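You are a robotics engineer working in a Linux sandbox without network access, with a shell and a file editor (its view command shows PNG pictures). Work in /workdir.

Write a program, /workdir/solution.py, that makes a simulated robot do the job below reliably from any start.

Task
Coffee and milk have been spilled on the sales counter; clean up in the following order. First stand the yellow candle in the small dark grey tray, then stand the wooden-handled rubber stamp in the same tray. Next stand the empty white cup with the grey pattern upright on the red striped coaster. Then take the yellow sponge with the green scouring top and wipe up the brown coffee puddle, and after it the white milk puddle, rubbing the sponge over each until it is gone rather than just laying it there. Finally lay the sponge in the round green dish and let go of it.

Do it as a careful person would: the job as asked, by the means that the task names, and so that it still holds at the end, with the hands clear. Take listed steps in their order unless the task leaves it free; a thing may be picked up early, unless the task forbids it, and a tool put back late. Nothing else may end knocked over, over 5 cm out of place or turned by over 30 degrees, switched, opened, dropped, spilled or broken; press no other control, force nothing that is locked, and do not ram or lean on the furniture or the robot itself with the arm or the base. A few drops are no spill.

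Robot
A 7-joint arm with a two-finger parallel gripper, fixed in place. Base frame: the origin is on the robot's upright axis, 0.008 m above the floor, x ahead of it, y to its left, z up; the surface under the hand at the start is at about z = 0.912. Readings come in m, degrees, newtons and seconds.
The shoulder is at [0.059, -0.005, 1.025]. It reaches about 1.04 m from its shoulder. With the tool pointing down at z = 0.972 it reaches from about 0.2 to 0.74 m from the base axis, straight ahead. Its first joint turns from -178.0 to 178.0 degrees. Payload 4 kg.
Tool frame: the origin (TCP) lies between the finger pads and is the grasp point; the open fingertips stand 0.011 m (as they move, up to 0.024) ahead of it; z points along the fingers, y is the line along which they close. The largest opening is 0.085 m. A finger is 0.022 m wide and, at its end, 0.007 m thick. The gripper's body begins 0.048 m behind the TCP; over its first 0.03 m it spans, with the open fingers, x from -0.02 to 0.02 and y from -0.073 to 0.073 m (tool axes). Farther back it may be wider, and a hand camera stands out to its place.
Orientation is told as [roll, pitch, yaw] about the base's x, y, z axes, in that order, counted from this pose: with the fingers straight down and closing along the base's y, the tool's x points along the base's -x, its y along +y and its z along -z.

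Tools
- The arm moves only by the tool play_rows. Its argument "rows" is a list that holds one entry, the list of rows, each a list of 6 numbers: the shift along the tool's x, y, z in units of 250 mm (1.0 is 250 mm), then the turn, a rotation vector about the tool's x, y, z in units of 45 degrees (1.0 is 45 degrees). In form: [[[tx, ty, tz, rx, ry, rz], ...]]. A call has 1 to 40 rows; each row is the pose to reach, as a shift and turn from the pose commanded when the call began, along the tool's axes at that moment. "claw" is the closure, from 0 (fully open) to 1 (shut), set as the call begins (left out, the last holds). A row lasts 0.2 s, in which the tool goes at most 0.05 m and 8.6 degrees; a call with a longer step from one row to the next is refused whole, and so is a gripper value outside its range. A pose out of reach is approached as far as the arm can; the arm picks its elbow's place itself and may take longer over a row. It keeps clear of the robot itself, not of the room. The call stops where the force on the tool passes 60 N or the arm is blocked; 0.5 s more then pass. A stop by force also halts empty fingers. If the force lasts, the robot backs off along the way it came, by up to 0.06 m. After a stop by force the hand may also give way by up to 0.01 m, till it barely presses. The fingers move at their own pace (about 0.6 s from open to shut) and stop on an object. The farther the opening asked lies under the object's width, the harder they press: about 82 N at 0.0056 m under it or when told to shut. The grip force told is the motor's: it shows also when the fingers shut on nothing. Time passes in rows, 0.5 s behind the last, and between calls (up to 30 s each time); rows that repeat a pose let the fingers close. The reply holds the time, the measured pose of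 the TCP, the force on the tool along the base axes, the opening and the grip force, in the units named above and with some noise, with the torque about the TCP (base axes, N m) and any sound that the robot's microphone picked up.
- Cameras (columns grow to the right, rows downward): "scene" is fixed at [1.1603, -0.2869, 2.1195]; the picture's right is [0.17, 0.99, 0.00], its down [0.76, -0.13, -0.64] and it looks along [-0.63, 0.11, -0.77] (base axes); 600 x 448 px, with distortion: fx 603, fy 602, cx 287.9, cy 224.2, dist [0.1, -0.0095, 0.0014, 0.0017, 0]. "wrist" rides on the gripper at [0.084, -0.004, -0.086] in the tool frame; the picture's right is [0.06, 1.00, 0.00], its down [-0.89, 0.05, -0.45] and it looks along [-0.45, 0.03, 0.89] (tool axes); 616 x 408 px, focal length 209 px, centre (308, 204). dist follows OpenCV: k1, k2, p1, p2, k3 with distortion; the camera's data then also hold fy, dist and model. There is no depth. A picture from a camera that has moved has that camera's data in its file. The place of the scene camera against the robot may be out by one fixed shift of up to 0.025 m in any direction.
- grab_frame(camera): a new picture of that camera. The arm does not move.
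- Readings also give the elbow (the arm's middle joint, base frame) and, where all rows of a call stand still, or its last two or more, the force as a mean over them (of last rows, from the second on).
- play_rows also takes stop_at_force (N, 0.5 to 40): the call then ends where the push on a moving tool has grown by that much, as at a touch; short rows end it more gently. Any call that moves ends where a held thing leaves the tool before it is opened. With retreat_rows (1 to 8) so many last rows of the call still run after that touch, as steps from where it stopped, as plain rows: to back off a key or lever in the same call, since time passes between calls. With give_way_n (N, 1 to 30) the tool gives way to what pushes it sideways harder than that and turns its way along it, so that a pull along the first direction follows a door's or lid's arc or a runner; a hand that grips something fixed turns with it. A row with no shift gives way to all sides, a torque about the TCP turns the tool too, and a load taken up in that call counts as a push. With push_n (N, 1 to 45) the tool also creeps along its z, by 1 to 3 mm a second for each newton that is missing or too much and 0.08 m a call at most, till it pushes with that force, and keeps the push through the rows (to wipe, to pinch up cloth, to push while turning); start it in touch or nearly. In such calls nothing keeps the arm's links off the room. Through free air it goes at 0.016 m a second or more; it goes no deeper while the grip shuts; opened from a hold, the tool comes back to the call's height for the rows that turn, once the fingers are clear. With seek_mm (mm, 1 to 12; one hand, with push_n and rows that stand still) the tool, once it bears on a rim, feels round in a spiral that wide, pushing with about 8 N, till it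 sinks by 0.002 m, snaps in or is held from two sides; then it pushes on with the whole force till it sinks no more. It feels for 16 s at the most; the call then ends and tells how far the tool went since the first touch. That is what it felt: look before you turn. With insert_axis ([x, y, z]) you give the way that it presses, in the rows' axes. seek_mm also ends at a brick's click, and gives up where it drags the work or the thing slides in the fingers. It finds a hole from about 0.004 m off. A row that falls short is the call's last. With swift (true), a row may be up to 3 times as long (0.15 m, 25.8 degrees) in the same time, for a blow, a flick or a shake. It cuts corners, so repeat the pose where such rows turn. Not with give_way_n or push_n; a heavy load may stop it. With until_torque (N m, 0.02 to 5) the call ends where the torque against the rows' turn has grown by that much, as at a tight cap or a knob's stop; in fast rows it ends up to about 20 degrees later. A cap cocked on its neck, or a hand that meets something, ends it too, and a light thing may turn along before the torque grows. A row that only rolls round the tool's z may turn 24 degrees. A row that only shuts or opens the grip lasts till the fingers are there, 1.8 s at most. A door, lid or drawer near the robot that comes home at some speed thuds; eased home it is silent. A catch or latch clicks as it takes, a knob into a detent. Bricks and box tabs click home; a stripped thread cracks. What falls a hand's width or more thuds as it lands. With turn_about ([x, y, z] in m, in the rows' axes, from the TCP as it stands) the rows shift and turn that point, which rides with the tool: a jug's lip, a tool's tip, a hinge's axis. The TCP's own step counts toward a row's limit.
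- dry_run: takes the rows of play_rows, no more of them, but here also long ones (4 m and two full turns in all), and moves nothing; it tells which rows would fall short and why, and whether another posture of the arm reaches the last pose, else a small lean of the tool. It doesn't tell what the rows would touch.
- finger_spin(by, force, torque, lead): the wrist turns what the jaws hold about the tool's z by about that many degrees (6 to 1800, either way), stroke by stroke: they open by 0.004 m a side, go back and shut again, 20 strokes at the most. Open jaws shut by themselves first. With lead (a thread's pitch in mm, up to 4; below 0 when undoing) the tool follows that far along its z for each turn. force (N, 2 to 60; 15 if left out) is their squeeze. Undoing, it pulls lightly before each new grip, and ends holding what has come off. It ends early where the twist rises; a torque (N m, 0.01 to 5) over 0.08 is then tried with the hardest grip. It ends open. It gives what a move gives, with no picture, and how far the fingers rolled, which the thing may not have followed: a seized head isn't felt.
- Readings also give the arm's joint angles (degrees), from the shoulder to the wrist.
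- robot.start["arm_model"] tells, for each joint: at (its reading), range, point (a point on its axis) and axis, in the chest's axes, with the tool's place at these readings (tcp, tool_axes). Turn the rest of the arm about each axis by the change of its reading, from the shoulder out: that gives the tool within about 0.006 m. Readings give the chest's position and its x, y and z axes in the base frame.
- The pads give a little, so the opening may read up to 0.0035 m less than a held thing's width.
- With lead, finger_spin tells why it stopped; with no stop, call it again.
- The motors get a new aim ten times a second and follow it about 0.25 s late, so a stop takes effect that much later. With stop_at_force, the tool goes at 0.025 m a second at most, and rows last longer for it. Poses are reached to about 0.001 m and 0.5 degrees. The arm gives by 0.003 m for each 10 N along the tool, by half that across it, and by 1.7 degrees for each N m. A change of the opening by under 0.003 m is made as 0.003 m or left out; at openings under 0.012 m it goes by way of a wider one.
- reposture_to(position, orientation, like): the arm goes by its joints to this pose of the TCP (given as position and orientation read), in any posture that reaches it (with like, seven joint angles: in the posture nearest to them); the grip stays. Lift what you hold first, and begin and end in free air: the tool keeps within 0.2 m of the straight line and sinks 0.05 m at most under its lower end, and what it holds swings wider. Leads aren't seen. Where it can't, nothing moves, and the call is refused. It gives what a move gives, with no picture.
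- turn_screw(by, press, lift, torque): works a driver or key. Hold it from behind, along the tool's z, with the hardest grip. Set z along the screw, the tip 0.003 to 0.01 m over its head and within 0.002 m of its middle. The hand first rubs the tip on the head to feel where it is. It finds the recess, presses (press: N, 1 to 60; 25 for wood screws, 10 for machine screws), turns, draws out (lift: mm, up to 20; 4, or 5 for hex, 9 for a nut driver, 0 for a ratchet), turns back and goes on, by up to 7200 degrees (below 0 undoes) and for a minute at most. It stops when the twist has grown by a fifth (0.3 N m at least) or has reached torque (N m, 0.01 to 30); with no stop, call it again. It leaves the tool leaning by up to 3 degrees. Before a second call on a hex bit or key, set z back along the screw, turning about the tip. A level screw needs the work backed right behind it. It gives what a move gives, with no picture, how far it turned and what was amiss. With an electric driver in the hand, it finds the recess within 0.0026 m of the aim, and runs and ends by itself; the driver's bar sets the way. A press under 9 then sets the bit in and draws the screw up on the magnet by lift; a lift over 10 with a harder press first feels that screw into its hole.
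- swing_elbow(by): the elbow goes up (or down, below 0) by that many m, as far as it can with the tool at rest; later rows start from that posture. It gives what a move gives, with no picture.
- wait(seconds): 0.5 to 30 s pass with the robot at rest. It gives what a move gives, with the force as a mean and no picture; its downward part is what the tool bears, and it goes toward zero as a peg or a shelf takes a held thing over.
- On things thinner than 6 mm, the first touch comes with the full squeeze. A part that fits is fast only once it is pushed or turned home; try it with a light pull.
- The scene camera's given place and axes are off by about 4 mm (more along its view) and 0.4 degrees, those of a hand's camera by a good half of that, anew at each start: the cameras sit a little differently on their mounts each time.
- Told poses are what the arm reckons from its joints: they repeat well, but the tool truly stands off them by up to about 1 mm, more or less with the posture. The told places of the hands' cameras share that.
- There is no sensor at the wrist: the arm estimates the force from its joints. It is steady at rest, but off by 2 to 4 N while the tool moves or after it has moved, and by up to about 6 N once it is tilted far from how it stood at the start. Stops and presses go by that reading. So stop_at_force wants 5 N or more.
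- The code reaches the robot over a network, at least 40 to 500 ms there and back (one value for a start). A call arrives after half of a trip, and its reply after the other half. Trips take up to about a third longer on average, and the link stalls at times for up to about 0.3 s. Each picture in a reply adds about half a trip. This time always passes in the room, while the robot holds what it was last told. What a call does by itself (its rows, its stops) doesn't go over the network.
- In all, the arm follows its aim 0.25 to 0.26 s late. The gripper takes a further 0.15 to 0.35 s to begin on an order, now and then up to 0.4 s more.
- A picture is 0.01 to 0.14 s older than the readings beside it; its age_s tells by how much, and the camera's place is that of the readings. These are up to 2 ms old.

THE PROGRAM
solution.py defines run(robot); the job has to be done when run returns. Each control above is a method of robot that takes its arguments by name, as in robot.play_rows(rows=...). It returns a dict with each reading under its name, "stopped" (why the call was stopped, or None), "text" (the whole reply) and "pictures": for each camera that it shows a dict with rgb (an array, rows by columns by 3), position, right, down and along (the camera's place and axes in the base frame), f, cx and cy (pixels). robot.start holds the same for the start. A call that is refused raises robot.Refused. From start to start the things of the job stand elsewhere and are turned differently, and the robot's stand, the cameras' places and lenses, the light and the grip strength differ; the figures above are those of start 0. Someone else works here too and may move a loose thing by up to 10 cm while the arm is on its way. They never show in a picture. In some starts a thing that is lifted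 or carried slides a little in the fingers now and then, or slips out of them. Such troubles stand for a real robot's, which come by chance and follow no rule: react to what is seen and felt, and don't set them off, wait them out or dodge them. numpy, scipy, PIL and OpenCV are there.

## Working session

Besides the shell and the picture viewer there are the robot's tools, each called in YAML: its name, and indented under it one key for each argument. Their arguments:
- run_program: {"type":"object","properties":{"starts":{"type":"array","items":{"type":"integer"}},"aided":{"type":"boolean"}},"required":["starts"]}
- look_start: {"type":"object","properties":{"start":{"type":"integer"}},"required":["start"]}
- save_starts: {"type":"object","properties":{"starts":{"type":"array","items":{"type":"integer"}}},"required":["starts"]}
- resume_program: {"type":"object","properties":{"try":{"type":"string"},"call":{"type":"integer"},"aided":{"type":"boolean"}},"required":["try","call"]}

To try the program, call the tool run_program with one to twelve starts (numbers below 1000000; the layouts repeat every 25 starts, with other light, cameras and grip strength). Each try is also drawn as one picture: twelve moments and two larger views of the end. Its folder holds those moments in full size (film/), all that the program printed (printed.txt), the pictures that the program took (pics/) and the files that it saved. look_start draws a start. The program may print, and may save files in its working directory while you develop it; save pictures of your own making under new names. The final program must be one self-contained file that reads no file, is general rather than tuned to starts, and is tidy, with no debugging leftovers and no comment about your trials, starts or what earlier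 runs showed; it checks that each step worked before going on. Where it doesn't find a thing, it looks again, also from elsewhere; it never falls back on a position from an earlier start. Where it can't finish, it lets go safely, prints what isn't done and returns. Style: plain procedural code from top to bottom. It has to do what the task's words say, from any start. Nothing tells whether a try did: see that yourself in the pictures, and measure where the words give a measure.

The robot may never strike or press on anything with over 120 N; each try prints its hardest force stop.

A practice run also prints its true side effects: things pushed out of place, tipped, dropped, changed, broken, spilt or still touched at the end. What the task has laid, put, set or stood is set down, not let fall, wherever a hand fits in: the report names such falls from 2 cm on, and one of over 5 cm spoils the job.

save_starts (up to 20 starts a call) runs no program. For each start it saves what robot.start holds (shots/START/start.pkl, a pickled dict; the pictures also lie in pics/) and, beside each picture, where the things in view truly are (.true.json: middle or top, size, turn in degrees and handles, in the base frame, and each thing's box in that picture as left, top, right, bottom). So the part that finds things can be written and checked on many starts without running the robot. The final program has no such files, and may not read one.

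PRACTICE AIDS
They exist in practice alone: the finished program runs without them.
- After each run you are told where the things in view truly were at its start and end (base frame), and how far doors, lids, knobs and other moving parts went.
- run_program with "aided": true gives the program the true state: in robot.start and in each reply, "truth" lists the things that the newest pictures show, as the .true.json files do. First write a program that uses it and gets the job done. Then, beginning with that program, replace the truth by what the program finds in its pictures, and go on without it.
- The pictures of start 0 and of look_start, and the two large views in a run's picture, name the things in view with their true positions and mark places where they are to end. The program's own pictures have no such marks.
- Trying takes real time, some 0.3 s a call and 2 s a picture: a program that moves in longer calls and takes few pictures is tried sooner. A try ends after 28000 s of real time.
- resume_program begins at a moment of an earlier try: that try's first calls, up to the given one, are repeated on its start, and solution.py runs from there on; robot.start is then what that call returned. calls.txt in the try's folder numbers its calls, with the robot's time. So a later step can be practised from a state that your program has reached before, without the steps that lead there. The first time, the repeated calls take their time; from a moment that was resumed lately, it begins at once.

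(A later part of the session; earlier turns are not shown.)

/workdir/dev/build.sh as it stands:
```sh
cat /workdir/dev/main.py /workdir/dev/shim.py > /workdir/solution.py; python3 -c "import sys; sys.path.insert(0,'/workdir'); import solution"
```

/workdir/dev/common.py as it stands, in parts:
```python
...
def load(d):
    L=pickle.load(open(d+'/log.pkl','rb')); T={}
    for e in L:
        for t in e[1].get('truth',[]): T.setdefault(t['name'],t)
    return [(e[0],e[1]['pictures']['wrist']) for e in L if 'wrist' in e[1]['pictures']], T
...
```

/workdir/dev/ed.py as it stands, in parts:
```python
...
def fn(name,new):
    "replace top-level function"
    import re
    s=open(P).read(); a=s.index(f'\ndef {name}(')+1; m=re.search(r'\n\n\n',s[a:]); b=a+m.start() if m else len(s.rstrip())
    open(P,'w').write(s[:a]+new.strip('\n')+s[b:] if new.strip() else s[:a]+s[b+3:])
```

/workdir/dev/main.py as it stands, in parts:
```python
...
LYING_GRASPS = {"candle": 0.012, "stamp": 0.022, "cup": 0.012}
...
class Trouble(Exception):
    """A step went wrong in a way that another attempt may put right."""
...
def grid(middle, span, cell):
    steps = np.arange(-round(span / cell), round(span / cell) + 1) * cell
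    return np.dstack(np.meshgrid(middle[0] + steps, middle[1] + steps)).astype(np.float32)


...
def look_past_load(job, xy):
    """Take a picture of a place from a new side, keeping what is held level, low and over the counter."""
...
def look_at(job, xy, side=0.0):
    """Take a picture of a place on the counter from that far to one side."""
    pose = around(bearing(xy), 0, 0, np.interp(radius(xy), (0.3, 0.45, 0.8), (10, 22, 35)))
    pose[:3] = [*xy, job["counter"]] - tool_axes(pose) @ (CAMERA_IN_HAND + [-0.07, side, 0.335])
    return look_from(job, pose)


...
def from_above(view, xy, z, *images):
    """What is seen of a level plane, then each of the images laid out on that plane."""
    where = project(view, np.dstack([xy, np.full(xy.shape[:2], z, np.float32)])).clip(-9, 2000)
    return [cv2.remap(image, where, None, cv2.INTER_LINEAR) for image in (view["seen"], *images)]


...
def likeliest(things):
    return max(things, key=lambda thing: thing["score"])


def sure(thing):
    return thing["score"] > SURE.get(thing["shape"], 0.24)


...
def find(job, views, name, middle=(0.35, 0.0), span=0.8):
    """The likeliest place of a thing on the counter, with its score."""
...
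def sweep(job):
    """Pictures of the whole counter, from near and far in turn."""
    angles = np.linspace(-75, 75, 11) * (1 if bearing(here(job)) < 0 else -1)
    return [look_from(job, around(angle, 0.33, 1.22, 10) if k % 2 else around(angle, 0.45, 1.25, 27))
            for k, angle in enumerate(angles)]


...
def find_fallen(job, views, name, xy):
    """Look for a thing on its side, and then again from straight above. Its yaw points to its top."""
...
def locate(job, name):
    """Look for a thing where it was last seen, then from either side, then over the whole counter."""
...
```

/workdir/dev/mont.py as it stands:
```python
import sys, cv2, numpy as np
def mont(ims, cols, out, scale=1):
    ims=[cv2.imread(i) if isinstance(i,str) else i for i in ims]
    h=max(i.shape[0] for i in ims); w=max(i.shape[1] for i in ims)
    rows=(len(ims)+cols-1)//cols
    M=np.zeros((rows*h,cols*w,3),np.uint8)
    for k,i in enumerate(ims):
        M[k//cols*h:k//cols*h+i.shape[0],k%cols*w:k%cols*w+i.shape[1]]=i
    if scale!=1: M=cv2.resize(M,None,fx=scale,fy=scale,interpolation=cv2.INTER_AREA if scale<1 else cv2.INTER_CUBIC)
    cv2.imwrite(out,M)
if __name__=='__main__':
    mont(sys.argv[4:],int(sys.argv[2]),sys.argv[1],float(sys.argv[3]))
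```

View /workdir/dev/a.png

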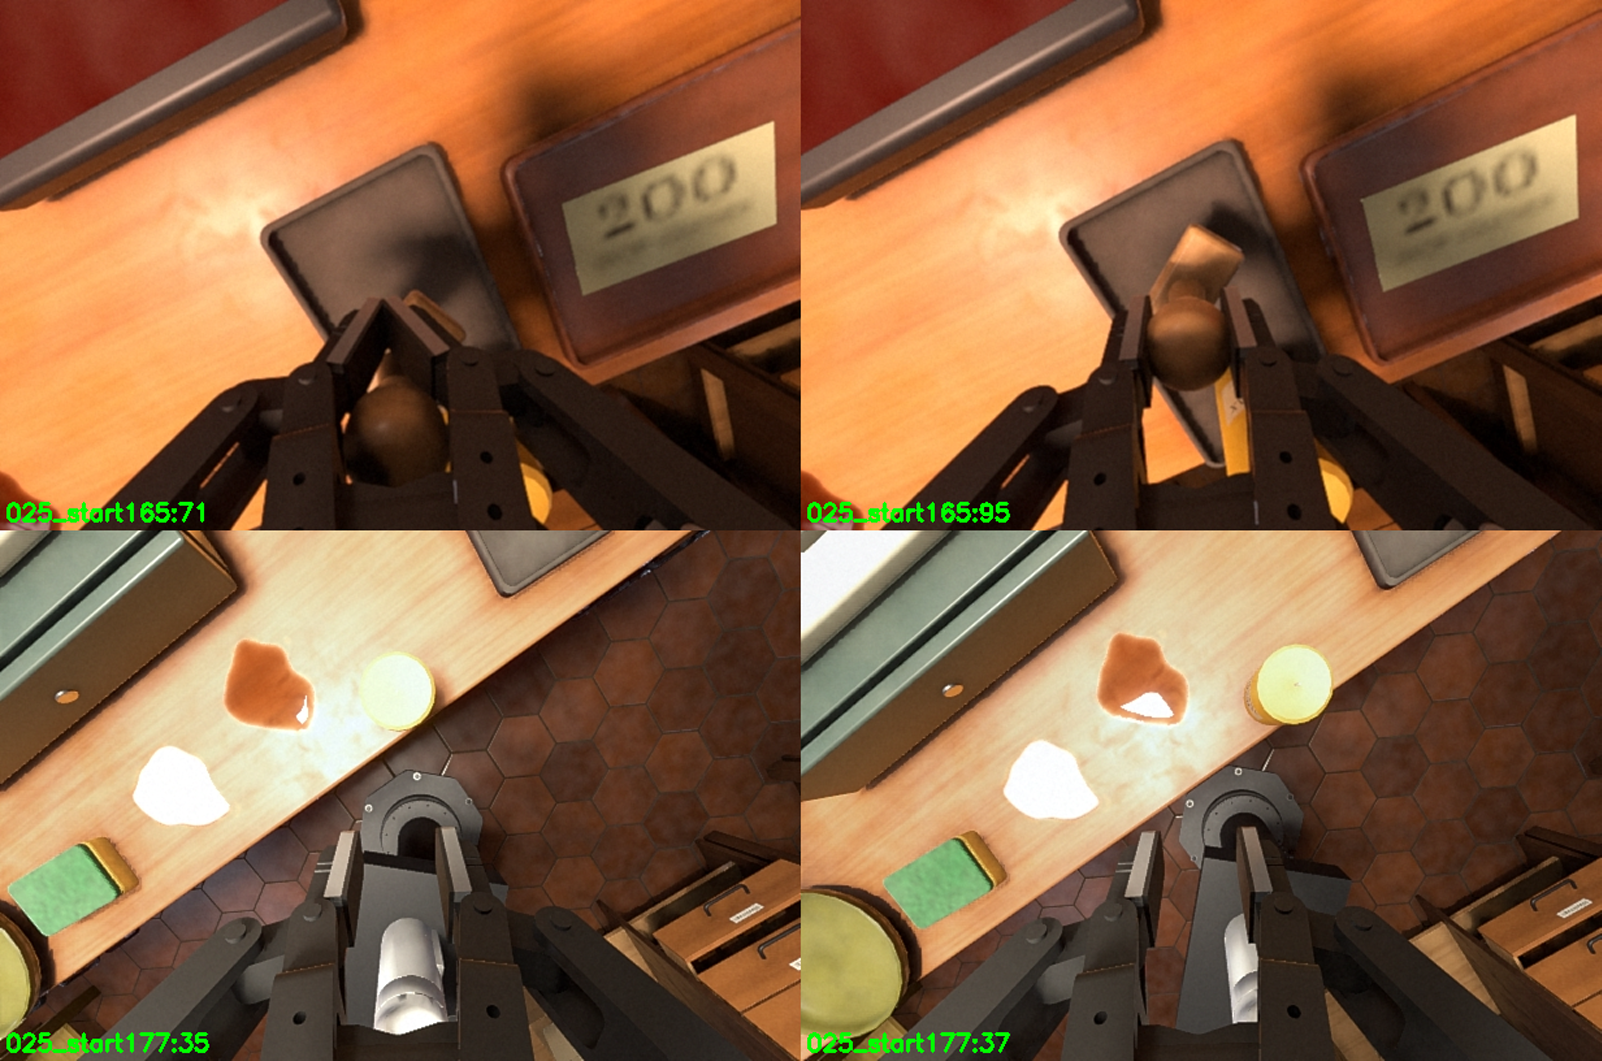

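View /workdir/runs/025_start165/film/06_226s.png

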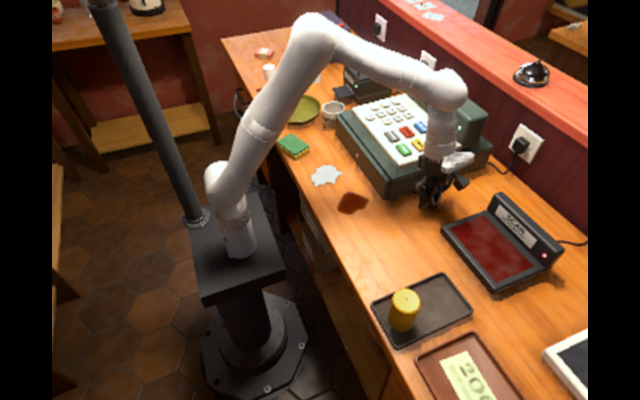

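```bash
cd /workdir/dev && cp main.py main_v4.py && cat > e1.py <<'EOF'
from ed import *
fn('locate','''def locate(job, name):
    """Look for a thing where it was last seen, then from either side, then over the whole counter."""
    xy, may_fall = job["things"][name]["xy"], name in LYING_GRASPS
    for again in (False,) if job["held"] else (False, True):
        if again:
            views = sweep(job)
            guess = find(job, views, name)
            if may_fall and not sure(guess):
                guess = likeliest([guess, find(job, views, "lying " + name, xy, 0.35)])
            xy = guess["xy"] if guess["score"] > 0.12 else xy
        views = []
        for side in (0.14, -0.14) if again else (0, 0.07, -0.07):
            views.append(look_past_load(job, xy) if job["held"] else look_at(job, xy, side))
            found = find(job, views[-2:], name, xy, 0.21 if side else 0.14)
            if side < 0 and again and guess["shape"] == name:
                found = likeliest([found, guess])
            if side < 0 and may_fall and not sure(found):
                found = find_fallen(job, views, name, xy)
            if sure(found) and (len(views) > 1 or np.linalg.norm(found["xy"] - xy) < 0.015):
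                job["things"][name] = found
                return found
    raise Trouble(f"the {name} was not found")
''')
EOF
cat ed.py; python3 e1.py; diff main.py main_v4.py; cd ..; cat dev/ends.py; for d in runs/025_*; do echo $d; grep -E "find (candle|stamp|cup|sponge|tray|coaster|dish)" $d/trace.txt | awk '{n=$2; s=$NF; gsub(/score=|}/,"",s); if(!(n in m)||s<m[n])m[n]=s} END{for(k in m)printf "%s %s  ",k,m[k]; print ""}'; grep -E "residue" $d/trace.txt | tr -s ' \n' ' '; echo; done
```

```text
P='/workdir/dev/main.py'
def rep(a,b,n=1):
    s=open(P).read(); assert s.count(a)==n,(s.count(a),a); open(P,'w').write(s.replace(a,b))
def fn(name,new):
    "replace top-level function"
    import re
    s=open(P).read(); a=s.index(f'\ndef {name}(')+1; m=re.search(r'\n\n\n',s[a:]); b=a+m.start() if m else len(s.rstrip())
    open(P,'w').write(s[:a]+new.strip('\n')+s[b:] if new.strip() else s[:a]+s[b+3:])
554c554
<         for side in (0.14, -0.14) if again else (0, 0.07, -0.07):
---
>         for side in (0, 0.07, -0.07):
556,558c556
<             found = find(job, views[-2:], name, xy, 0.21 if side else 0.14)
<             if side < 0 and again and guess["shape"] == name:
<                 found = likeliest([found, guess])
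---
>             found = find(job, views[-2:], name, xy, 0.14 + abs(side))
561c559
<             if sure(found) and (len(views) > 1 or np.linalg.norm(found["xy"] - xy) < 0.015):
---
>             if sure(found) and (side or np.linalg.norm(found["xy"] - xy) < 0.015):
import sys,glob,cv2
sys.path.insert(0,'/workdir/dev')
from mont import mont
ims=[]
for d in sorted(glob.glob(f'/workdir/runs/{sys.argv[1]}_*')):
    im=cv2.imread(sorted(glob.glob(d+'/film/*'))[-1]); print(im.shape)
    cv2.putText(im,d.split('/')[-1],(4,20),0,.6,(0,255,0),2); ims.append(im)
mont(ims,int(sys.argv[2]),'/workdir/dev/a.png',float(sys.argv[3]))
runs/025_start139
coaster 0.421  dish 0.567  sponge 0.483  candle 0.534  cup 0.492  stamp 0.296  tray 0.442  
 residue coffee -> arr(11, 2) residue coffee -> [] residue milk -> [] residue milk -> [] 
runs/025_start140
coaster 0.428  dish 0.569  sponge 0.498  candle 0.544  cup 0.523  stamp 0.371  tray 0.430  
 residue coffee -> [] residue coffee -> [] residue milk -> [] residue milk -> [] 
runs/025_start145
coaster 0.400  dish 0.569  sponge 0.520  candle 0.522  cup 0.520  stamp 0.403  tray 0.435  
 residue coffee -> [] residue coffee -> [] residue milk -> [] residue milk -> [] 
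runs/025_start150
coaster 0.372  dish 0.555  sponge 0.493  candle 0.571  cup 0.495  stamp 0.362  tray 0.409  
 residue coffee -> [] residue coffee -> [] residue milk -> [] residue milk -> [] 
runs/025_start160
coaster 0.418  dish 0.594  sponge 0.581  candle 0.513  cup 0.537  stamp 0.299  tray 0.447  
 residue coffee -> [] residue coffee -> [] residue milk -> [] residue milk -> [] 
runs/025_start165
coaster 0.402  dish 0.569  sponge 0.512  candle 0.481  cup 0.508  stamp 0.372  tray 0.424  
 residue coffee -> [] residue coffee -> [] residue milk -> [] residue milk -> [] 
runs/025_start174
coaster 0.408  dish 0.560  sponge 0.509  candle 0.484  cup 0.515  stamp 0.381  tray 0.442  
 residue coffee -> [] residue coffee -> [] residue milk -> [] residue milk -> [] 
runs/025_start177
coaster 0.479  dish 0.455  sponge 0.433  candle 0.144  cup 0.483  stamp 0.424  tray 0.552  

runs/025_start192
coaster 0.382  dish 0.565  sponge 0.524  candle 0.472  cup 0.456  stamp 0.390  tray 0.418  
 residue coffee -> [] residue coffee -> [] residue milk -> [] residue milk -> [] 
runs/025_start36
coaster 0.382  dish 0.577  sponge 0.530  candle 0.587  cup 0.510  stamp 0.386  tray 0.427  
 residue coffee -> [] residue coffee -> [] residue milk -> [] residue milk -> [] 
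runs/025_start38
coaster 0.413  dish 0.578  sponge 0.483  candle 0.437  cup 0.502  stamp 0.382  tray 0.467  
 residue coffee -> arr(138, 2) residue coffee -> [] residue milk -> [] residue milk -> [] 
runs/025_start47
coaster 0.425  dish 0.567  sponge 0.546  candle 0.577  cup 0.539  stamp 0.367  tray 0.386  
 residue coffee -> [] residue coffee -> [] residue milk -> [] residue milk -> [] 
```

```bash
cd /workdir && grep -n -B1 "find stamp" runs/025_start139/trace.txt runs/025_start160/trace.txt | grep -v "^--" | cut -c1-170; python3 dev/ends.py 025 4 0.75 >/dev/null
```

```text
runs/025_start139/trace.txt-31-   find candle -> {shape=candle xy=[0.292, -0.444] yaw=0.000 scale=1.000 score=0.534}
runs/025_start139/trace.txt:32:   find stamp -> {shape=stamp xy=[0.525, -0.275] yaw=166.000 scale=1.000 score=0.296}
runs/025_start139/trace.txt-48-35 grab {camera=wrist}
runs/025_start139/trace.txt:49:   find stamp -> {shape=stamp xy=[0.524, -0.278] yaw=164.000 scale=1.000 score=0.403}
runs/025_start139/trace.txt-93-65 grab {camera=wrist}
runs/025_start139/trace.txt:94:   find stamp -> {shape=stamp xy=[0.525, -0.276] yaw=164.000 scale=1.000 score=0.391}
runs/025_start139/trace.txt-111-78 grab {camera=wrist}
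runs/025_start139/trace.txt:112:   find stamp -> {shape=stamp xy=[0.413, -0.347] yaw=3.000 scale=1.000 score=0.422}
runs/025_start139/trace.txt-266-191 grab {camera=wrist}
runs/025_start139/trace.txt:267:   find stamp -> {shape=stamp xy=[0.412, -0.346] yaw=4.500 scale=1.000 score=0.445}
runs/025_start160/trace.txt-31-   find candle -> {shape=candle xy=[0.32, -0.39] yaw=0.000 scale=1.000 score=0.549}
runs/025_start160/trace.txt:32:   find stamp -> {shape=stamp xy=[0.545, -0.231] yaw=144.000 scale=1.000 score=0.299}
runs/025_start160/trace.txt-90-63 grab {camera=wrist}
runs/025_start160/trace.txt:91:   find stamp -> {shape=stamp xy=[0.544, -0.229] yaw=145.500 scale=1.000 score=0.394}
runs/025_start160/trace.txt-108-76 grab {camera=wrist}
runs/025_start160/trace.txt:109:   find stamp -> {shape=stamp xy=[0.462, -0.404] yaw=157.000 scale=1.000 score=0.516}
runs/025_start160/trace.txt-265-190 grab {camera=wrist}
runs/025_start160/trace.txt:266:   find stamp -> {shape=stamp xy=[0.461, -0.405] yaw=155.500 scale=1.000 score=0.489}
```

View /workdir/dev/a.png

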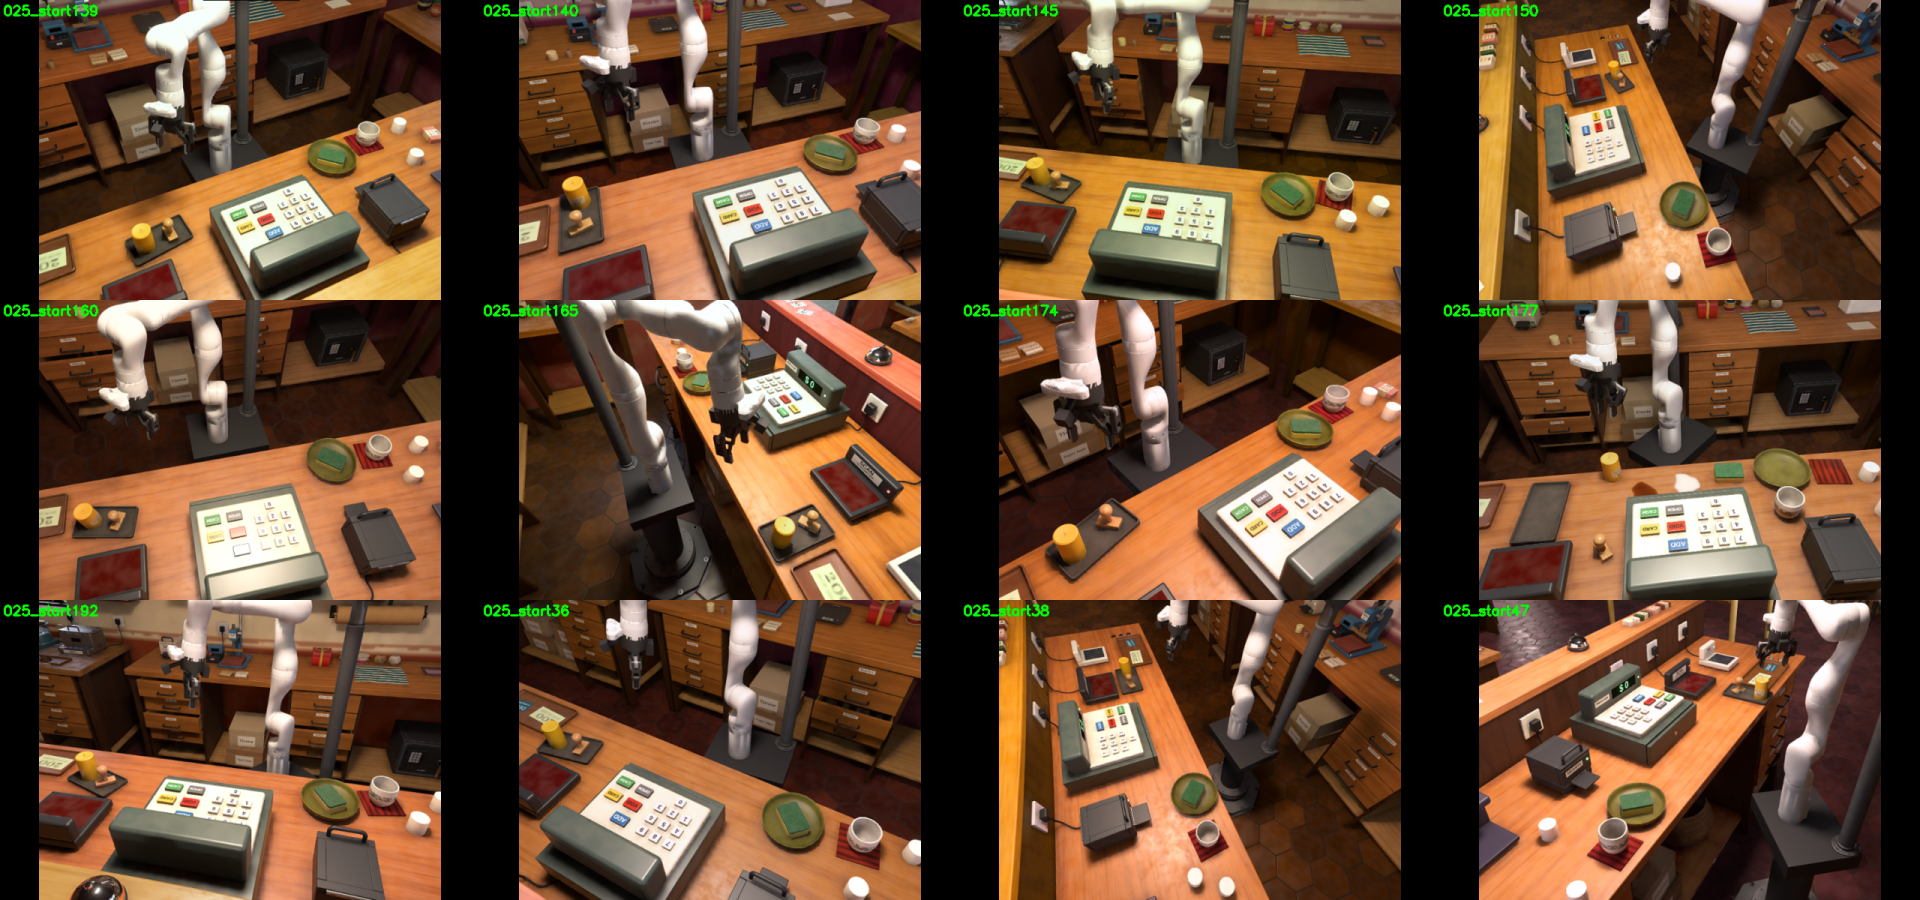

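```bash
cd /workdir && cat > dev/wiped.py <<'EOF'
import sys,glob,pickle,cv2,numpy as np
sys.path.insert(0,'/workdir/dev')
from mont import mont
ims=[]
for d in sorted(glob.glob(f'/workdir/runs/{sys.argv[1]}_*')):
    T=open(d+'/trace.txt').read().split('\n'); L=pickle.load(open(d+'/rec.pkl','rb'))
    for nm in ('coffee','milk'):
        k=[i for i,l in enumerate(T) if 'residue '+nm in l]
        if not k: continue
        g=[int(l.split()[0]) for l in T[:k[-1]] if ' grab ' in l][-1]
        im=L[g][2]['pictures']['wrist']['rgb'][:330,:,::-1].copy()
        cv2.putText(im,d.split('_')[-1]+' '+nm,(4,20),0,.7,(0,255,0),2); ims.append(im)
mont(ims,4,'/workdir/dev/a.png',0.78)
EOF
python3 dev/wiped.py 025
```

```text
(no output)
```

View /workdir/dev/a.png

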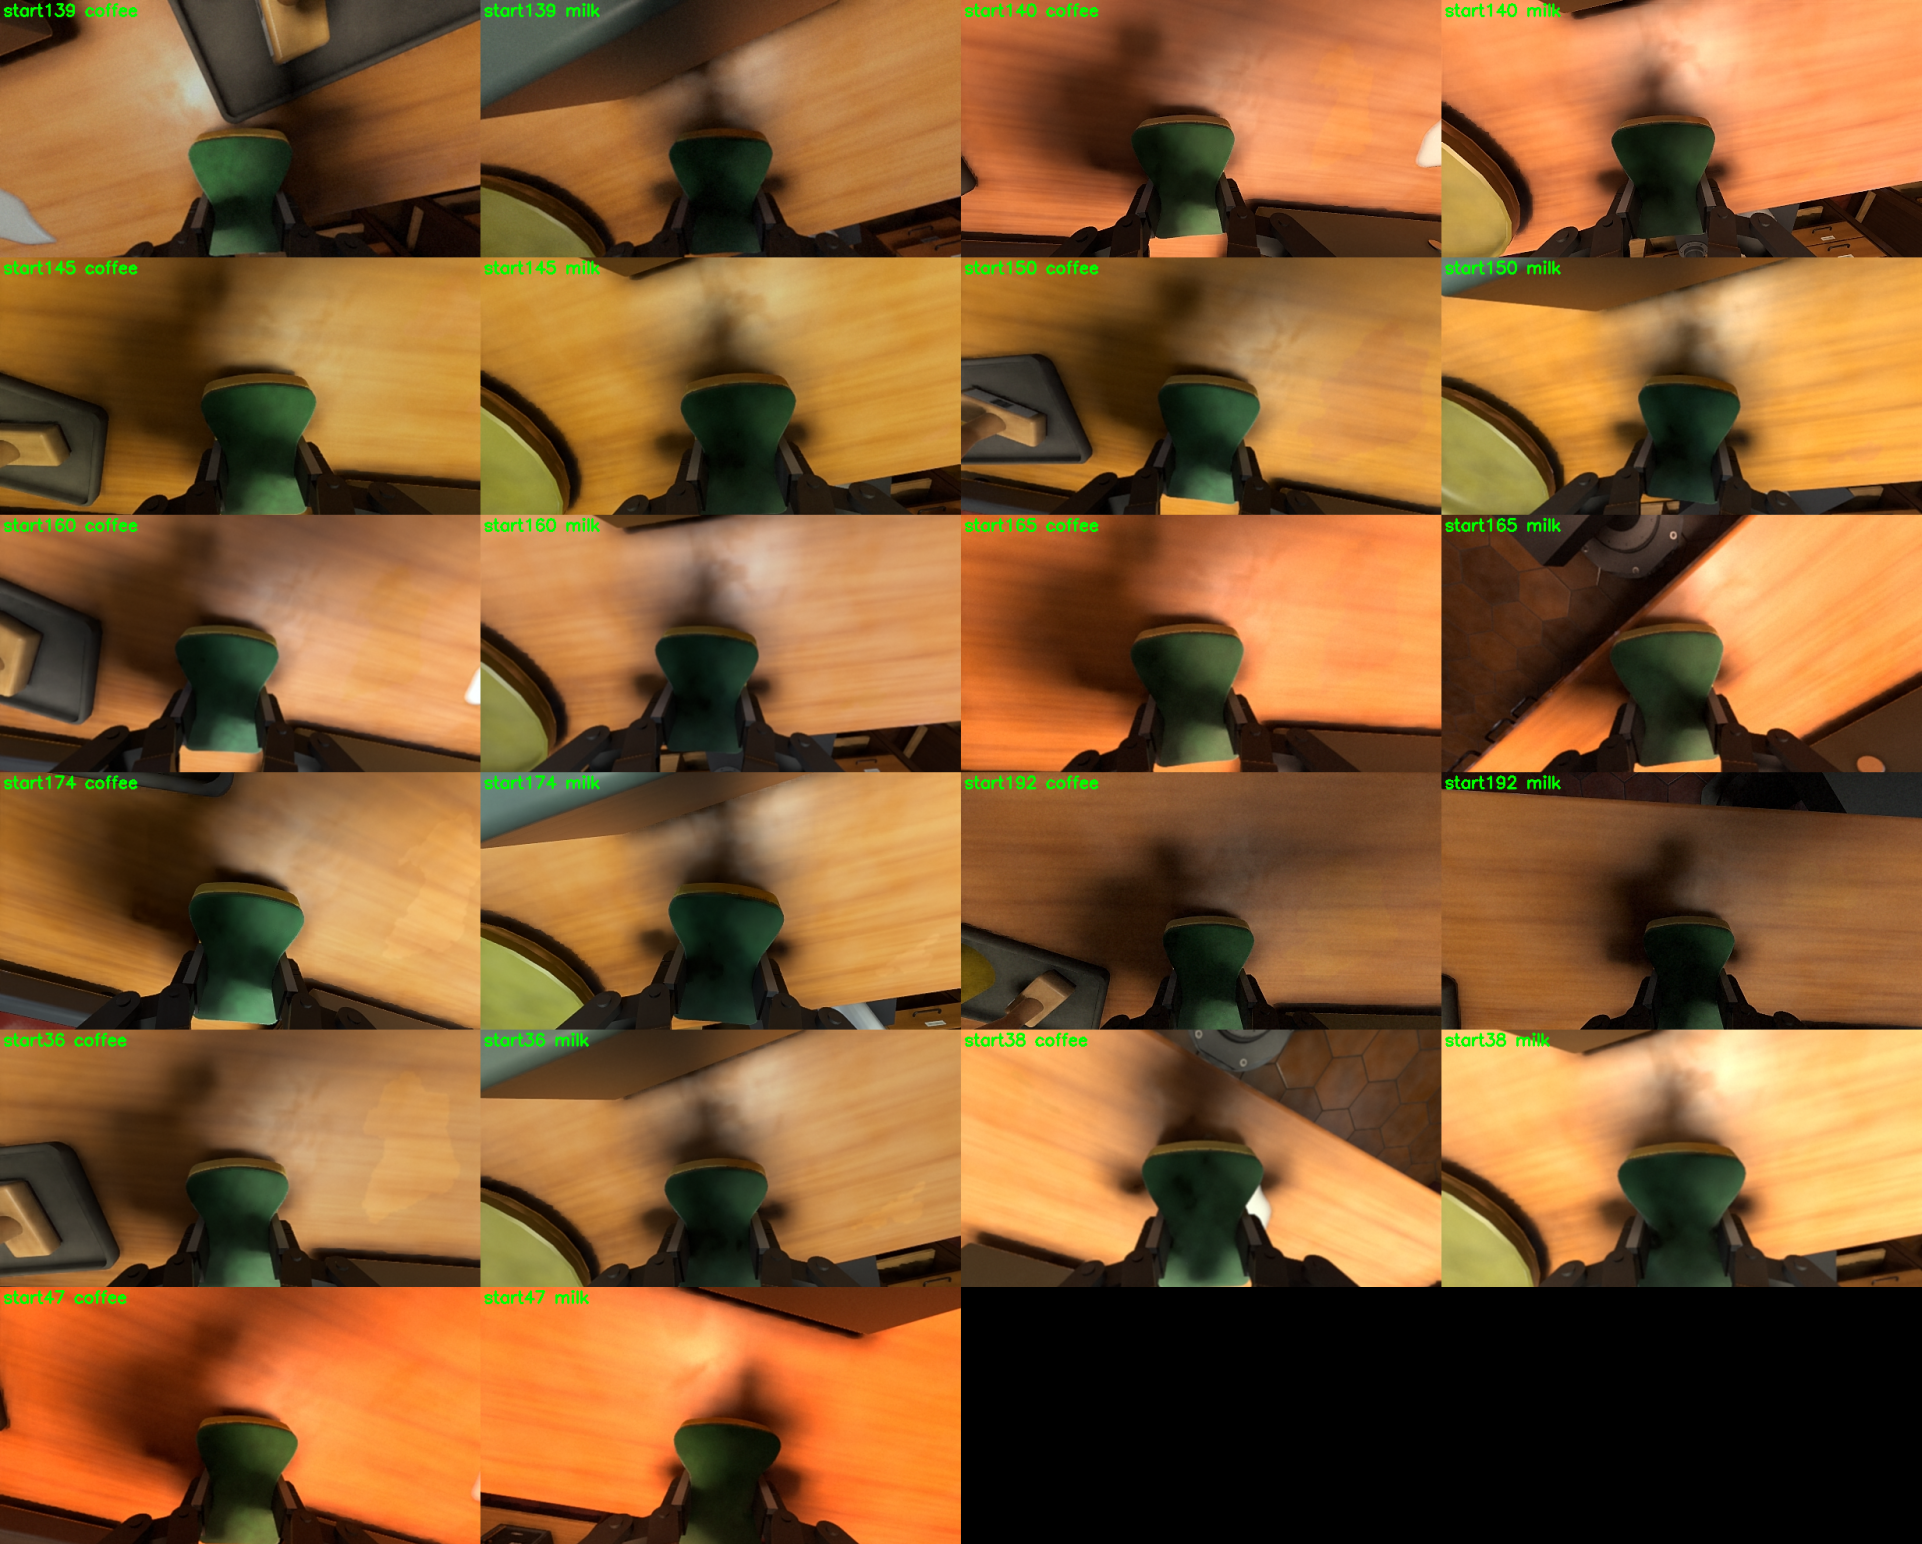

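```bash
cd /workdir && cat > dev/t40.py <<'EOF'
import sys,pickle,cv2,numpy as np
sys.path.insert(0,'/workdir/dev')
from mont import mont
import main as m
ims=[]
for s in (36,174,140):
    d=f'/workdir/runs/025_start{s}'
    T=open(d+'/trace.txt').read().split('\n'); L=pickle.load(open(d+'/rec.pkl','rb'))
    rub=[i for i,l in enumerate(L) if 'push_n' in l[1]]
    z=float([l for l in T if 'counter_height' in l][0].split()[-1])
    mid=np.mean([L[i][2]['position'] for i in rub],0)[:2]
    xy=m.grid(mid,0.17,0.0008)
    G=[i for i,l in enumerate(L) if l[0]=='grab_frame']
    k=[i for i,l in enumerate(T) if 'find_puddle coffee' in l][1]
    g0=[int(l.split()[0]) for l in T[:k] if ' grab ' in l][-2]
    aft=[g for g in G if g>rub[0]]
    for g in [g0]+aft[:2]+[aft[-4],aft[-2]]:
        p=L[g][2]['pictures']['wrist']
        v={k:p[k] for k in('f','cx','cy')}; v.update(position=np.array(p['position'],np.float32),axes=np.array([p['right'],p['down'],p['along']],np.float32).T,seen=np.ones((408,616),np.float32))
        im=m.from_above(v,xy,z,np.asarray(p['rgb']))[1][...,::-1].copy()
        cv2.putText(im,f"{s}:{g} t{L[g-1][2]['time_s']}",(4,20),0,.6,(0,255,0),2); ims.append(im)
mont(ims,5,'/workdir/dev/a.png',0.9)
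EOF
python3 dev/t40.py
```

```text
(no output)
```

View /workdir/dev/a.png

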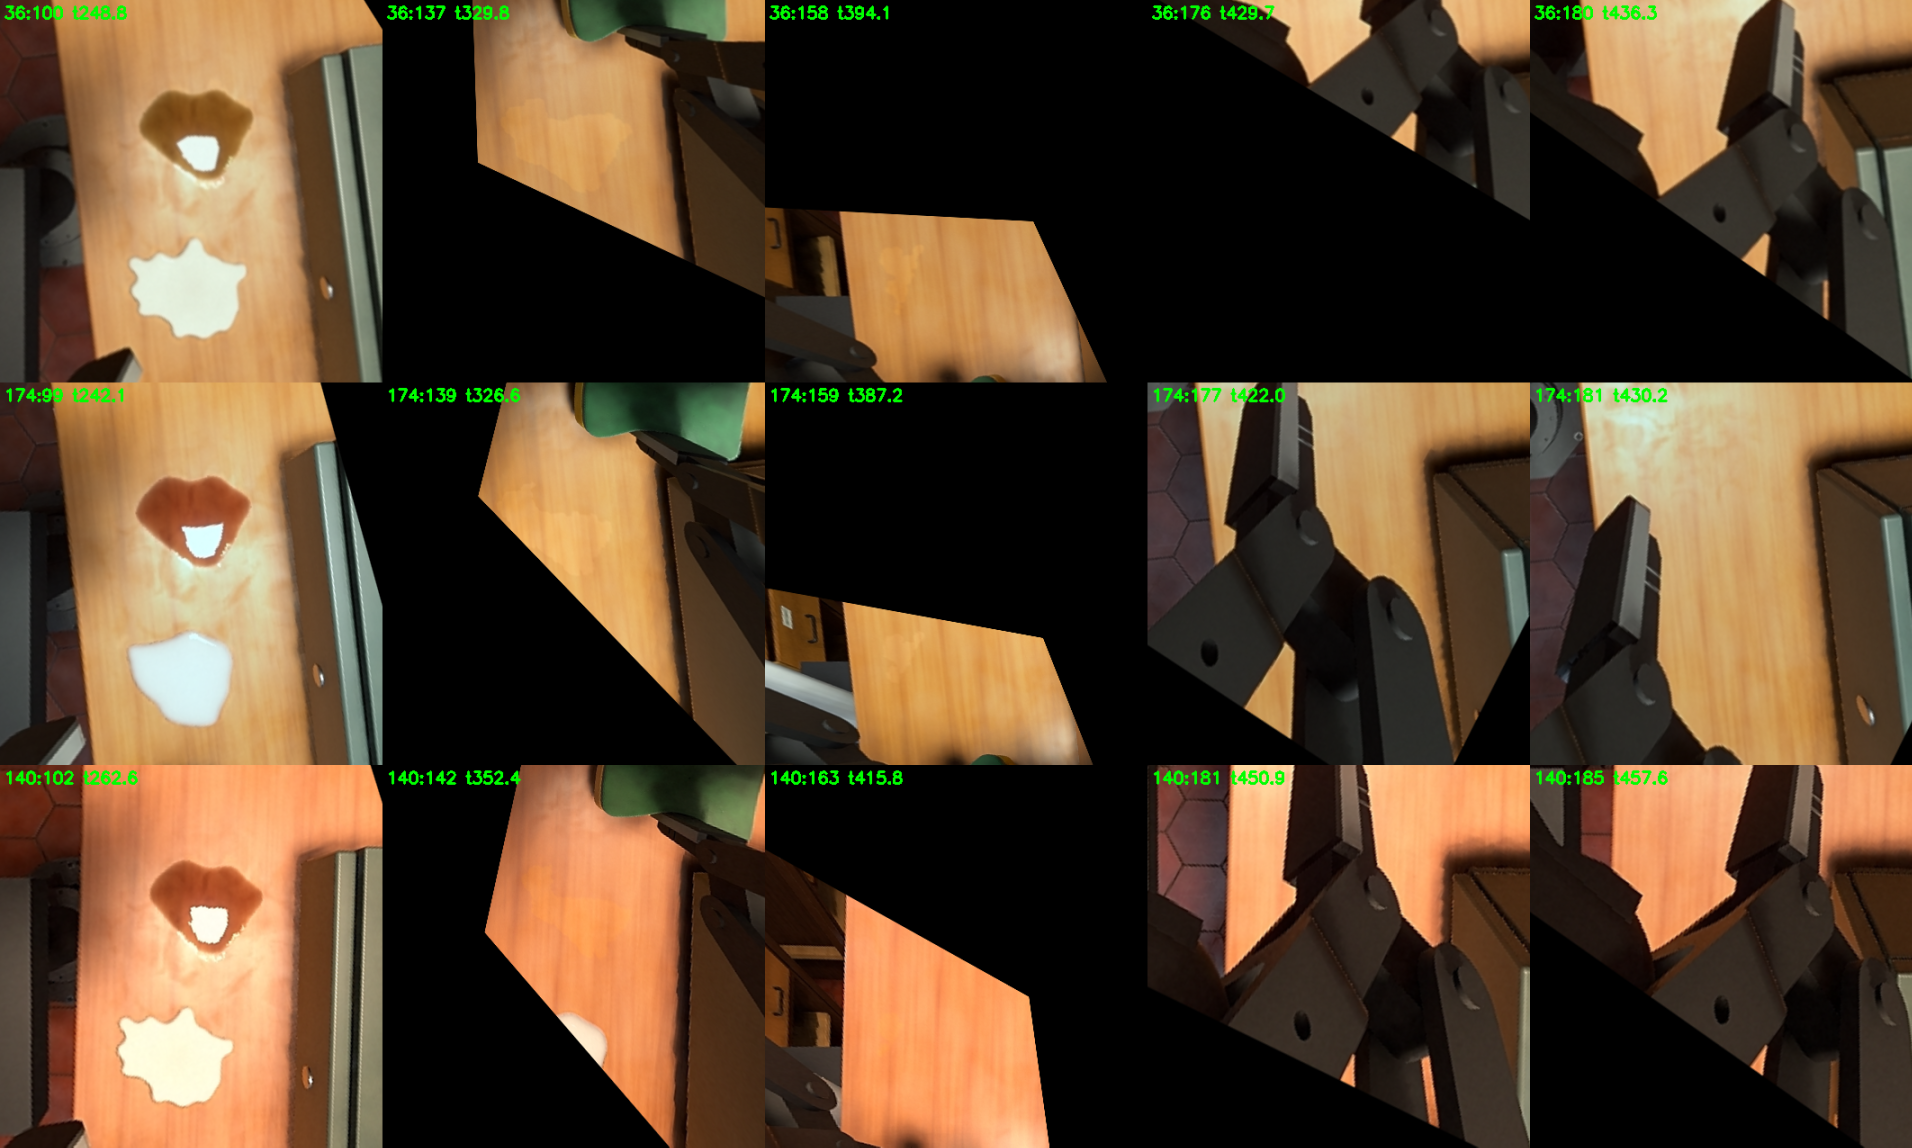

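```bash
cd /workdir && sh dev/build.sh && grep -n "0.14, -0.14" solution.py
```

```text
554:        for side in (0.14, -0.14) if again else (0, 0.07, -0.07):
```

run_program:
  starts: [177,157,199,112,168,158,51,53,54,56,59,69]

```text
start 177: the program ran to its end; ended at 504 s after 195 calls; force stops 0; side effects: none; picture: runs/026_start177/film.png
truly, at the start (base frame, m): beeswax candle middle [0.137, -0.378, 0.971], turned 101.0 degrees; jewellery tray middle [0.081, -0.602, 0.935], turned 131.0 degrees; rubber stamp middle [0.32, -0.582, 0.965], turned 165.0 degrees; white dye cup middle [0.654, -0.156, 0.964], turned 60.0 degrees; felted coaster middle [0.696, 0.084, 0.929], turned 128.0 degrees; sponge middle [0.439, -0.141, 0.942]; glazed dish middle [0.569, -0.02, 0.941], turned 29.0 degrees; cash register zero key middle [0.515, -0.339, 1.05], slid to -0.0 (shut 0.0, open 0.006); cash register one key middle [0.57, -0.338, 1.05], slid to -0.0 (shut 0.0, open 0.006); cash register two key middle [0.542, -0.366, 1.05], slid to -0.0 (shut 0.0, open 0.006)
truly, at the end (base frame, m): beeswax candle middle [0.045, -0.567, 0.976], turned 115.0 degrees; jewellery tray middle [0.081, -0.602, 0.935], turned 131.0 degrees; rubber stamp middle [0.113, -0.64, 0.97], turned -115.0 degrees; white dye cup middle [0.695, 0.083, 0.97], turned 102.0 degrees; felted coaster middle [0.696, 0.084, 0.929], turned 128.0 degrees; sponge middle [0.57, -0.021, 0.946]; glazed dish middle [0.569, -0.02, 0.941], turned 29.0 degrees; cash register cash key middle [0.4, -0.471, 1.05], slid to -0.0 (shut 0.0, open 0.006); cash register open key middle [0.446, -0.426, 1.05], slid to -0.0 (shut 0.0, open 0.006); cash register card key middle [0.435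, -0.507, 1.05], slid to -0.0 (shut 0.0, open 0.006); cash register void key middle [0.481, -0.461, 1.05], slid to -0.0 (shut 0.0, open 0.006)
truly, parts that move: cash register zero key slides from 0 (shut) to 6 (open) mm: -0 at the start, -0 to -0 on the way, -0 at the end; cash register one key slides from 0 (shut) to 6 (open) mm: -0 at the start, -0 to -0 on the way, -0 at the end; cash register two key slides from 0 (shut) to 6 (open) mm: -0 at the start, -0 to -0 on the way, -0 at the end; cash register three key slides from 0 (shut) to 6 (open) mm: -0 at the start, -0 to -0 on the way, -0 at the end; cash register four key slides from 0 (shut) to 6 (open) mm: -0 at the start, -0 to -0 on the way, -0 at the end; cash register five key slides from 0 (shut) to 6 (open) mm: -0 at the start, -0 to -0 on the way, -0 at the end; cash register seven key slides from 0 (shut) to 6 (open) mm: -0 at the start, -0 to -0 on the way, -0 at the end; cash register six key slides from 0 (shut) to 6 (open) mm: -0 at the start, -0 to -0 on the way, -0 at the end
Done: look the counter over.
Done: stand the candle in the tray.
Done: stand the stamp in the tray.
Done: stand the cup on the coaster.
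Done: find the coffee.
Done: find the milk.
Done: wipe up the coffee.
Done: wipe up the milk.
Done: lay the sponge in the dish.
Done: check the cup again.
Done: check the candle again.
Done: check the stamp again.

start 157: the program ran to its end; ended at 478 s after 183 calls; force stops 0; side effects: none; picture: runs/026_start157/film.png
truly, at the start (base frame, m): beeswax candle middle [0.199, -0.389, 0.965], turned 89.0 degrees; jewellery tray middle [0.164, -0.631, 0.928], turned -142.0 degrees; rubber stamp middle [0.16, -0.462, 0.959], turned 165.0 degrees; white dye cup middle [0.648, -0.137, 0.958], turned 129.0 degrees; felted coaster middle [0.69, 0.224, 0.923], turned 37.0 degrees; sponge middle [0.461, -0.13, 0.937]; glazed dish middle [0.623, 0.031, 0.935], turned 139.0 degrees; cash register zero key middle [0.568, -0.283, 1.044], slid to -0.0 (shut 0.0, open 0.006); cash register one key middle [0.623, -0.277, 1.044], slid to -0.0 (shut 0.0, open 0.006); cash register two key middle [0.597, -0.307, 1.044], slid to -0.0 (shut 0.0, open 0.006); cash register three key middle [0.572, -0.338, 1.044], slid to -0.0 (shut 0.0, open 0.006); cash register open key middle [0.508, -0.376, 1.044], slid to -0.0 (shut 0.0, open 0.006); cash register four key middle [0.652, -0.301, 1.044], slid to -0.0 (shut 0.0, open 0.006); cash register five key middle [0.626, -0.332, 1.044], slid to -0.0 (shut 0.0, open 0.006)
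truly, at the end (base frame, m): beeswax candle middle [0.123, -0.657, 0.97], turned 94.0 degrees; jewellery tray middle [0.164, -0.631, 0.928], turned -142.0 degrees; rubber stamp middle [0.196, -0.604, 0.964], turned 135.0 degrees; white dye cup middle [0.688, 0.224, 0.964], turned -108.0 degrees; felted coaster middle [0.69, 0.224, 0.923], turned 37.0 degrees; sponge middle [0.621, 0.03, 0.941]; glazed dish middle [0.623, 0.031, 0.935], turned 139.0 degrees; cash register cash key middle [0.466, -0.426, 1.044], slid to -0.0 (shut 0.0, open 0.006); cash register open key middle [0.508, -0.376, 1.044], slid to -0.0 (shut 0.0, open 0.006); cash register card key middle [0.505, -0.458, 1.044], slid to -0.0 (shut 0.0, open 0.006)
truly, parts that move: cash register zero key slides from 0 (shut) to 6 (open) mm: -0 at the start, -0 to -0 on the way, -0 at the end; cash register one key slides from 0 (shut) to 6 (open) mm: -0 at the start, -0 to -0 on the way, -0 at the end; cash register two key slides from 0 (shut) to 6 (open) mm: -0 at the start, -0 to -0 on the way, -0 at the end; cash register three key slides from 0 (shut) to 6 (open) mm: -0 at the start, -0 to -0 on the way, -0 at the end; cash register open key slides from 0 (shut) to 6 (open) mm: -0 at the start, -0 to -0 on the way, -0 at the end; cash register four key slides from 0 (shut) to 6 (open) mm: -0 at the start, -0 to -0 on the way, -0 at the end; cash register five key slides from 0 (shut) to 6 (open) mm: -0 at the start, -0 to -0 on the way, -0 at the end; cash register six key slides from 0 (shut) to 6 (open) mm: -0 at the start, -0 to -0 on the way, -0 at the end
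Done: look the counter over.
Done: stand the candle in the tray.
Done: stand the stamp in the tray.
Done: stand the cup on the coaster.
Done: find the coffee.
Done: find the milk.
Done: wipe up the coffee.
Done: wipe up the milk.
Done: lay the sponge in the dish.
Done: check the cup again.
Done: check the candle again.
Done: check the stamp again.

start 199: the program ran to its end; ended at 333 s after 142 calls; force stops 0; side effects: counter sponge was laid on the spill, not wiped over it; picture: runs/026_start199/film.png
truly, at the start (base frame, m): beeswax candle middle [0.288, -0.202, 0.965], turned -78.0 degrees; jewellery tray middle [0.3, -0.375, 0.929], turned 97.0 degrees; rubber stamp middle [0.502, -0.288, 0.959], turned -152.0 degrees; white dye cup middle [0.529, 0.223, 0.958], turned -170.0 degrees; felted coaster middle [0.415, 0.521, 0.923], turned 172.0 degrees; sponge middle [0.376, 0.153, 0.937]; glazed dish middle [0.42, 0.35, 0.936], turned 177.0 degrees; cash register zero key middle [0.556, 0.062, 1.044], slid to -0.0 (shut 0.0, open 0.006); cash register one key middle [0.598, 0.097, 1.044], slid to -0.0 (shut 0.0, open 0.006); cash register two key middle [0.594, 0.058, 1.044], slid to -0.0 (shut 0.0, open 0.006); cash register four key middle [0.636, 0.093, 1.044], slid to -0.0 (shut 0.0, open 0.006); cash register three key middle [0.589, 0.018, 1.044], slid to -0.0 (shut 0.0, open 0.006); cash register five key middle [0.632, 0.053, 1.044], slid to -0.0 (shut 0.0, open 0.006); cash register seven key middle [0.674, 0.089, 1.044], slid to -0.0 (shut 0.0, open 0.006); cash register six key middle [0.627, 0.014, 1.044], slid to -0.0 (shut 0.0, open 0.006); cash register open key middle [0.558, -0.049, 1.044], slid to -0.0 (shut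 0.0, open 0.006)
truly, at the end (base frame, m): beeswax candle middle [0.288, -0.202, 0.965], turned -78.0 degrees; jewellery tray middle [0.387, -0.351, 0.929], turned 97.0 degrees; rubber stamp middle [0.502, -0.288, 0.959], turned -152.0 degrees; white dye cup middle [0.529, 0.223, 0.958], turned -170.0 degrees; felted coaster middle [0.415, 0.521, 0.923], turned 172.0 degrees; sponge middle [0.376, 0.153, 0.937]; glazed dish middle [0.42, 0.35, 0.936], turned 177.0 degrees
truly, parts that move: cash register zero key slides from 0 (shut) to 6 (open) mm: -0 at the start, -0 to -0 on the way, -0 at the end; cash register one key slides from 0 (shut) to 6 (open) mm: -0 at the start, -0 to -0 on the way, -0 at the end; cash register two key slides from 0 (shut) to 6 (open) mm: -0 at the start, -0 to -0 on the way, -0 at the end; cash register four key slides from 0 (shut) to 6 (open) mm: -0 at the start, -0 to -0 on the way, -0 at the end; cash register three key slides from 0 (shut) to 6 (open) mm: -0 at the start, -0 to -0 on the way, -0 at the end; cash register five key slides from 0 (shut) to 6 (open) mm: -0 at the start, -0 to -0 on the way, -0 at the end; cash register seven key slides from 0 (shut) to 6 (open) mm: -0 at the start, -0 to -0 on the way, -0 at the end; cash register six key slides from 0 (shut) to 6 (open) mm: -0 at the start, -0 to -0 on the way, -0 at the end
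Trouble: the counter was not felt where it was seen.
Trouble: the cash register was not found.
Trouble: the cash register was not found.
Trouble: the cash register was not found.
Trouble: the cash register was not found.
Not done: look the counter over.
Not done: stand the candle in the tray.
Not done: stand the stamp in the tray.
Not done: stand the cup on the coaster.
Not done: find the coffee.
Not done: find the milk.
Not done: wipe up the coffee.
Not done: wipe up the milk.
Not done: lay the sponge in the dish.
Not done: check the cup again.
Not done: check the candle again.
Not done: check the stamp again.

start 112: the program ran to its end; ended at 512 s after 188 calls; force stops 0; side effects: none; picture: runs/026_start112/film.png
truly, at the start (base frame, m): beeswax candle middle [0.431, -0.267, 0.963], turned -25.0 degrees; jewellery tray middle [0.369, -0.396, 0.926], turned 7.0 degrees; rubber stamp middle [0.657, -0.194, 0.957], turned 34.0 degrees; white dye cup middle [0.548, 0.302, 0.955], turned -176.0 degrees; felted coaster middle [0.375, 0.599, 0.921], turned 13.0 degrees; sponge middle [0.362, 0.251, 0.934]; glazed dish middle [0.418, 0.411, 0.933], turned 170.0 degrees; cash register cash key middle [0.586, -0.047, 1.041], slid to -0.0 (shut 0.0, open 0.006); cash register card key middle [0.636, -0.049, 1.041], slid to -0.0 (shut 0.0, open 0.006); cash register open key middle [0.588, 0.018, 1.041], slid to -0.0 (shut 0.0, open 0.006); cash register void key middle [0.638, 0.016, 1.041], slid to -0.0 (shut 0.0, open 0.006); cash register three key middle [0.614, 0.087, 1.041], slid to -0.0 (shut 0.0, open 0.006); cash register add key middle [0.688, 0.015, 1.041], slid to -0.0 (shut 0.0, open 0.006); cash register zero key middle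 [0.577, 0.128, 1.041], slid to -0.0 (shut 0.0, open 0.006); cash drawer middle [0.632, 0.056, 0.953], slid to 0.0 (shut 0.0, open 0.2); cash register six key middle [0.652, 0.086, 1.041], slid to -0.0 (shut 0.0, open 0.006)
truly, at the end (base frame, m): beeswax candle middle [0.311, -0.402, 0.968], turned -41.0 degrees; jewellery tray middle [0.369, -0.396, 0.926], turned 7.0 degrees; rubber stamp middle [0.423, -0.391, 0.962], turned 90.0 degrees; white dye cup middle [0.373, 0.599, 0.961], turned 168.0 degrees; felted coaster middle [0.375, 0.599, 0.921], turned 13.0 degrees; sponge middle [0.417, 0.412, 0.938]; glazed dish middle [0.418, 0.411, 0.933], turned 170.0 degrees; cash register cash key middle [0.586, -0.047, 1.041], slid to -0.0 (shut 0.0, open 0.006); gift voucher middle [0.4, -0.593, 0.923], turned -96.0 degrees; cash register card key middle [0.636, -0.049, 1.041], slid to -0.0 (shut 0.0, open 0.006)
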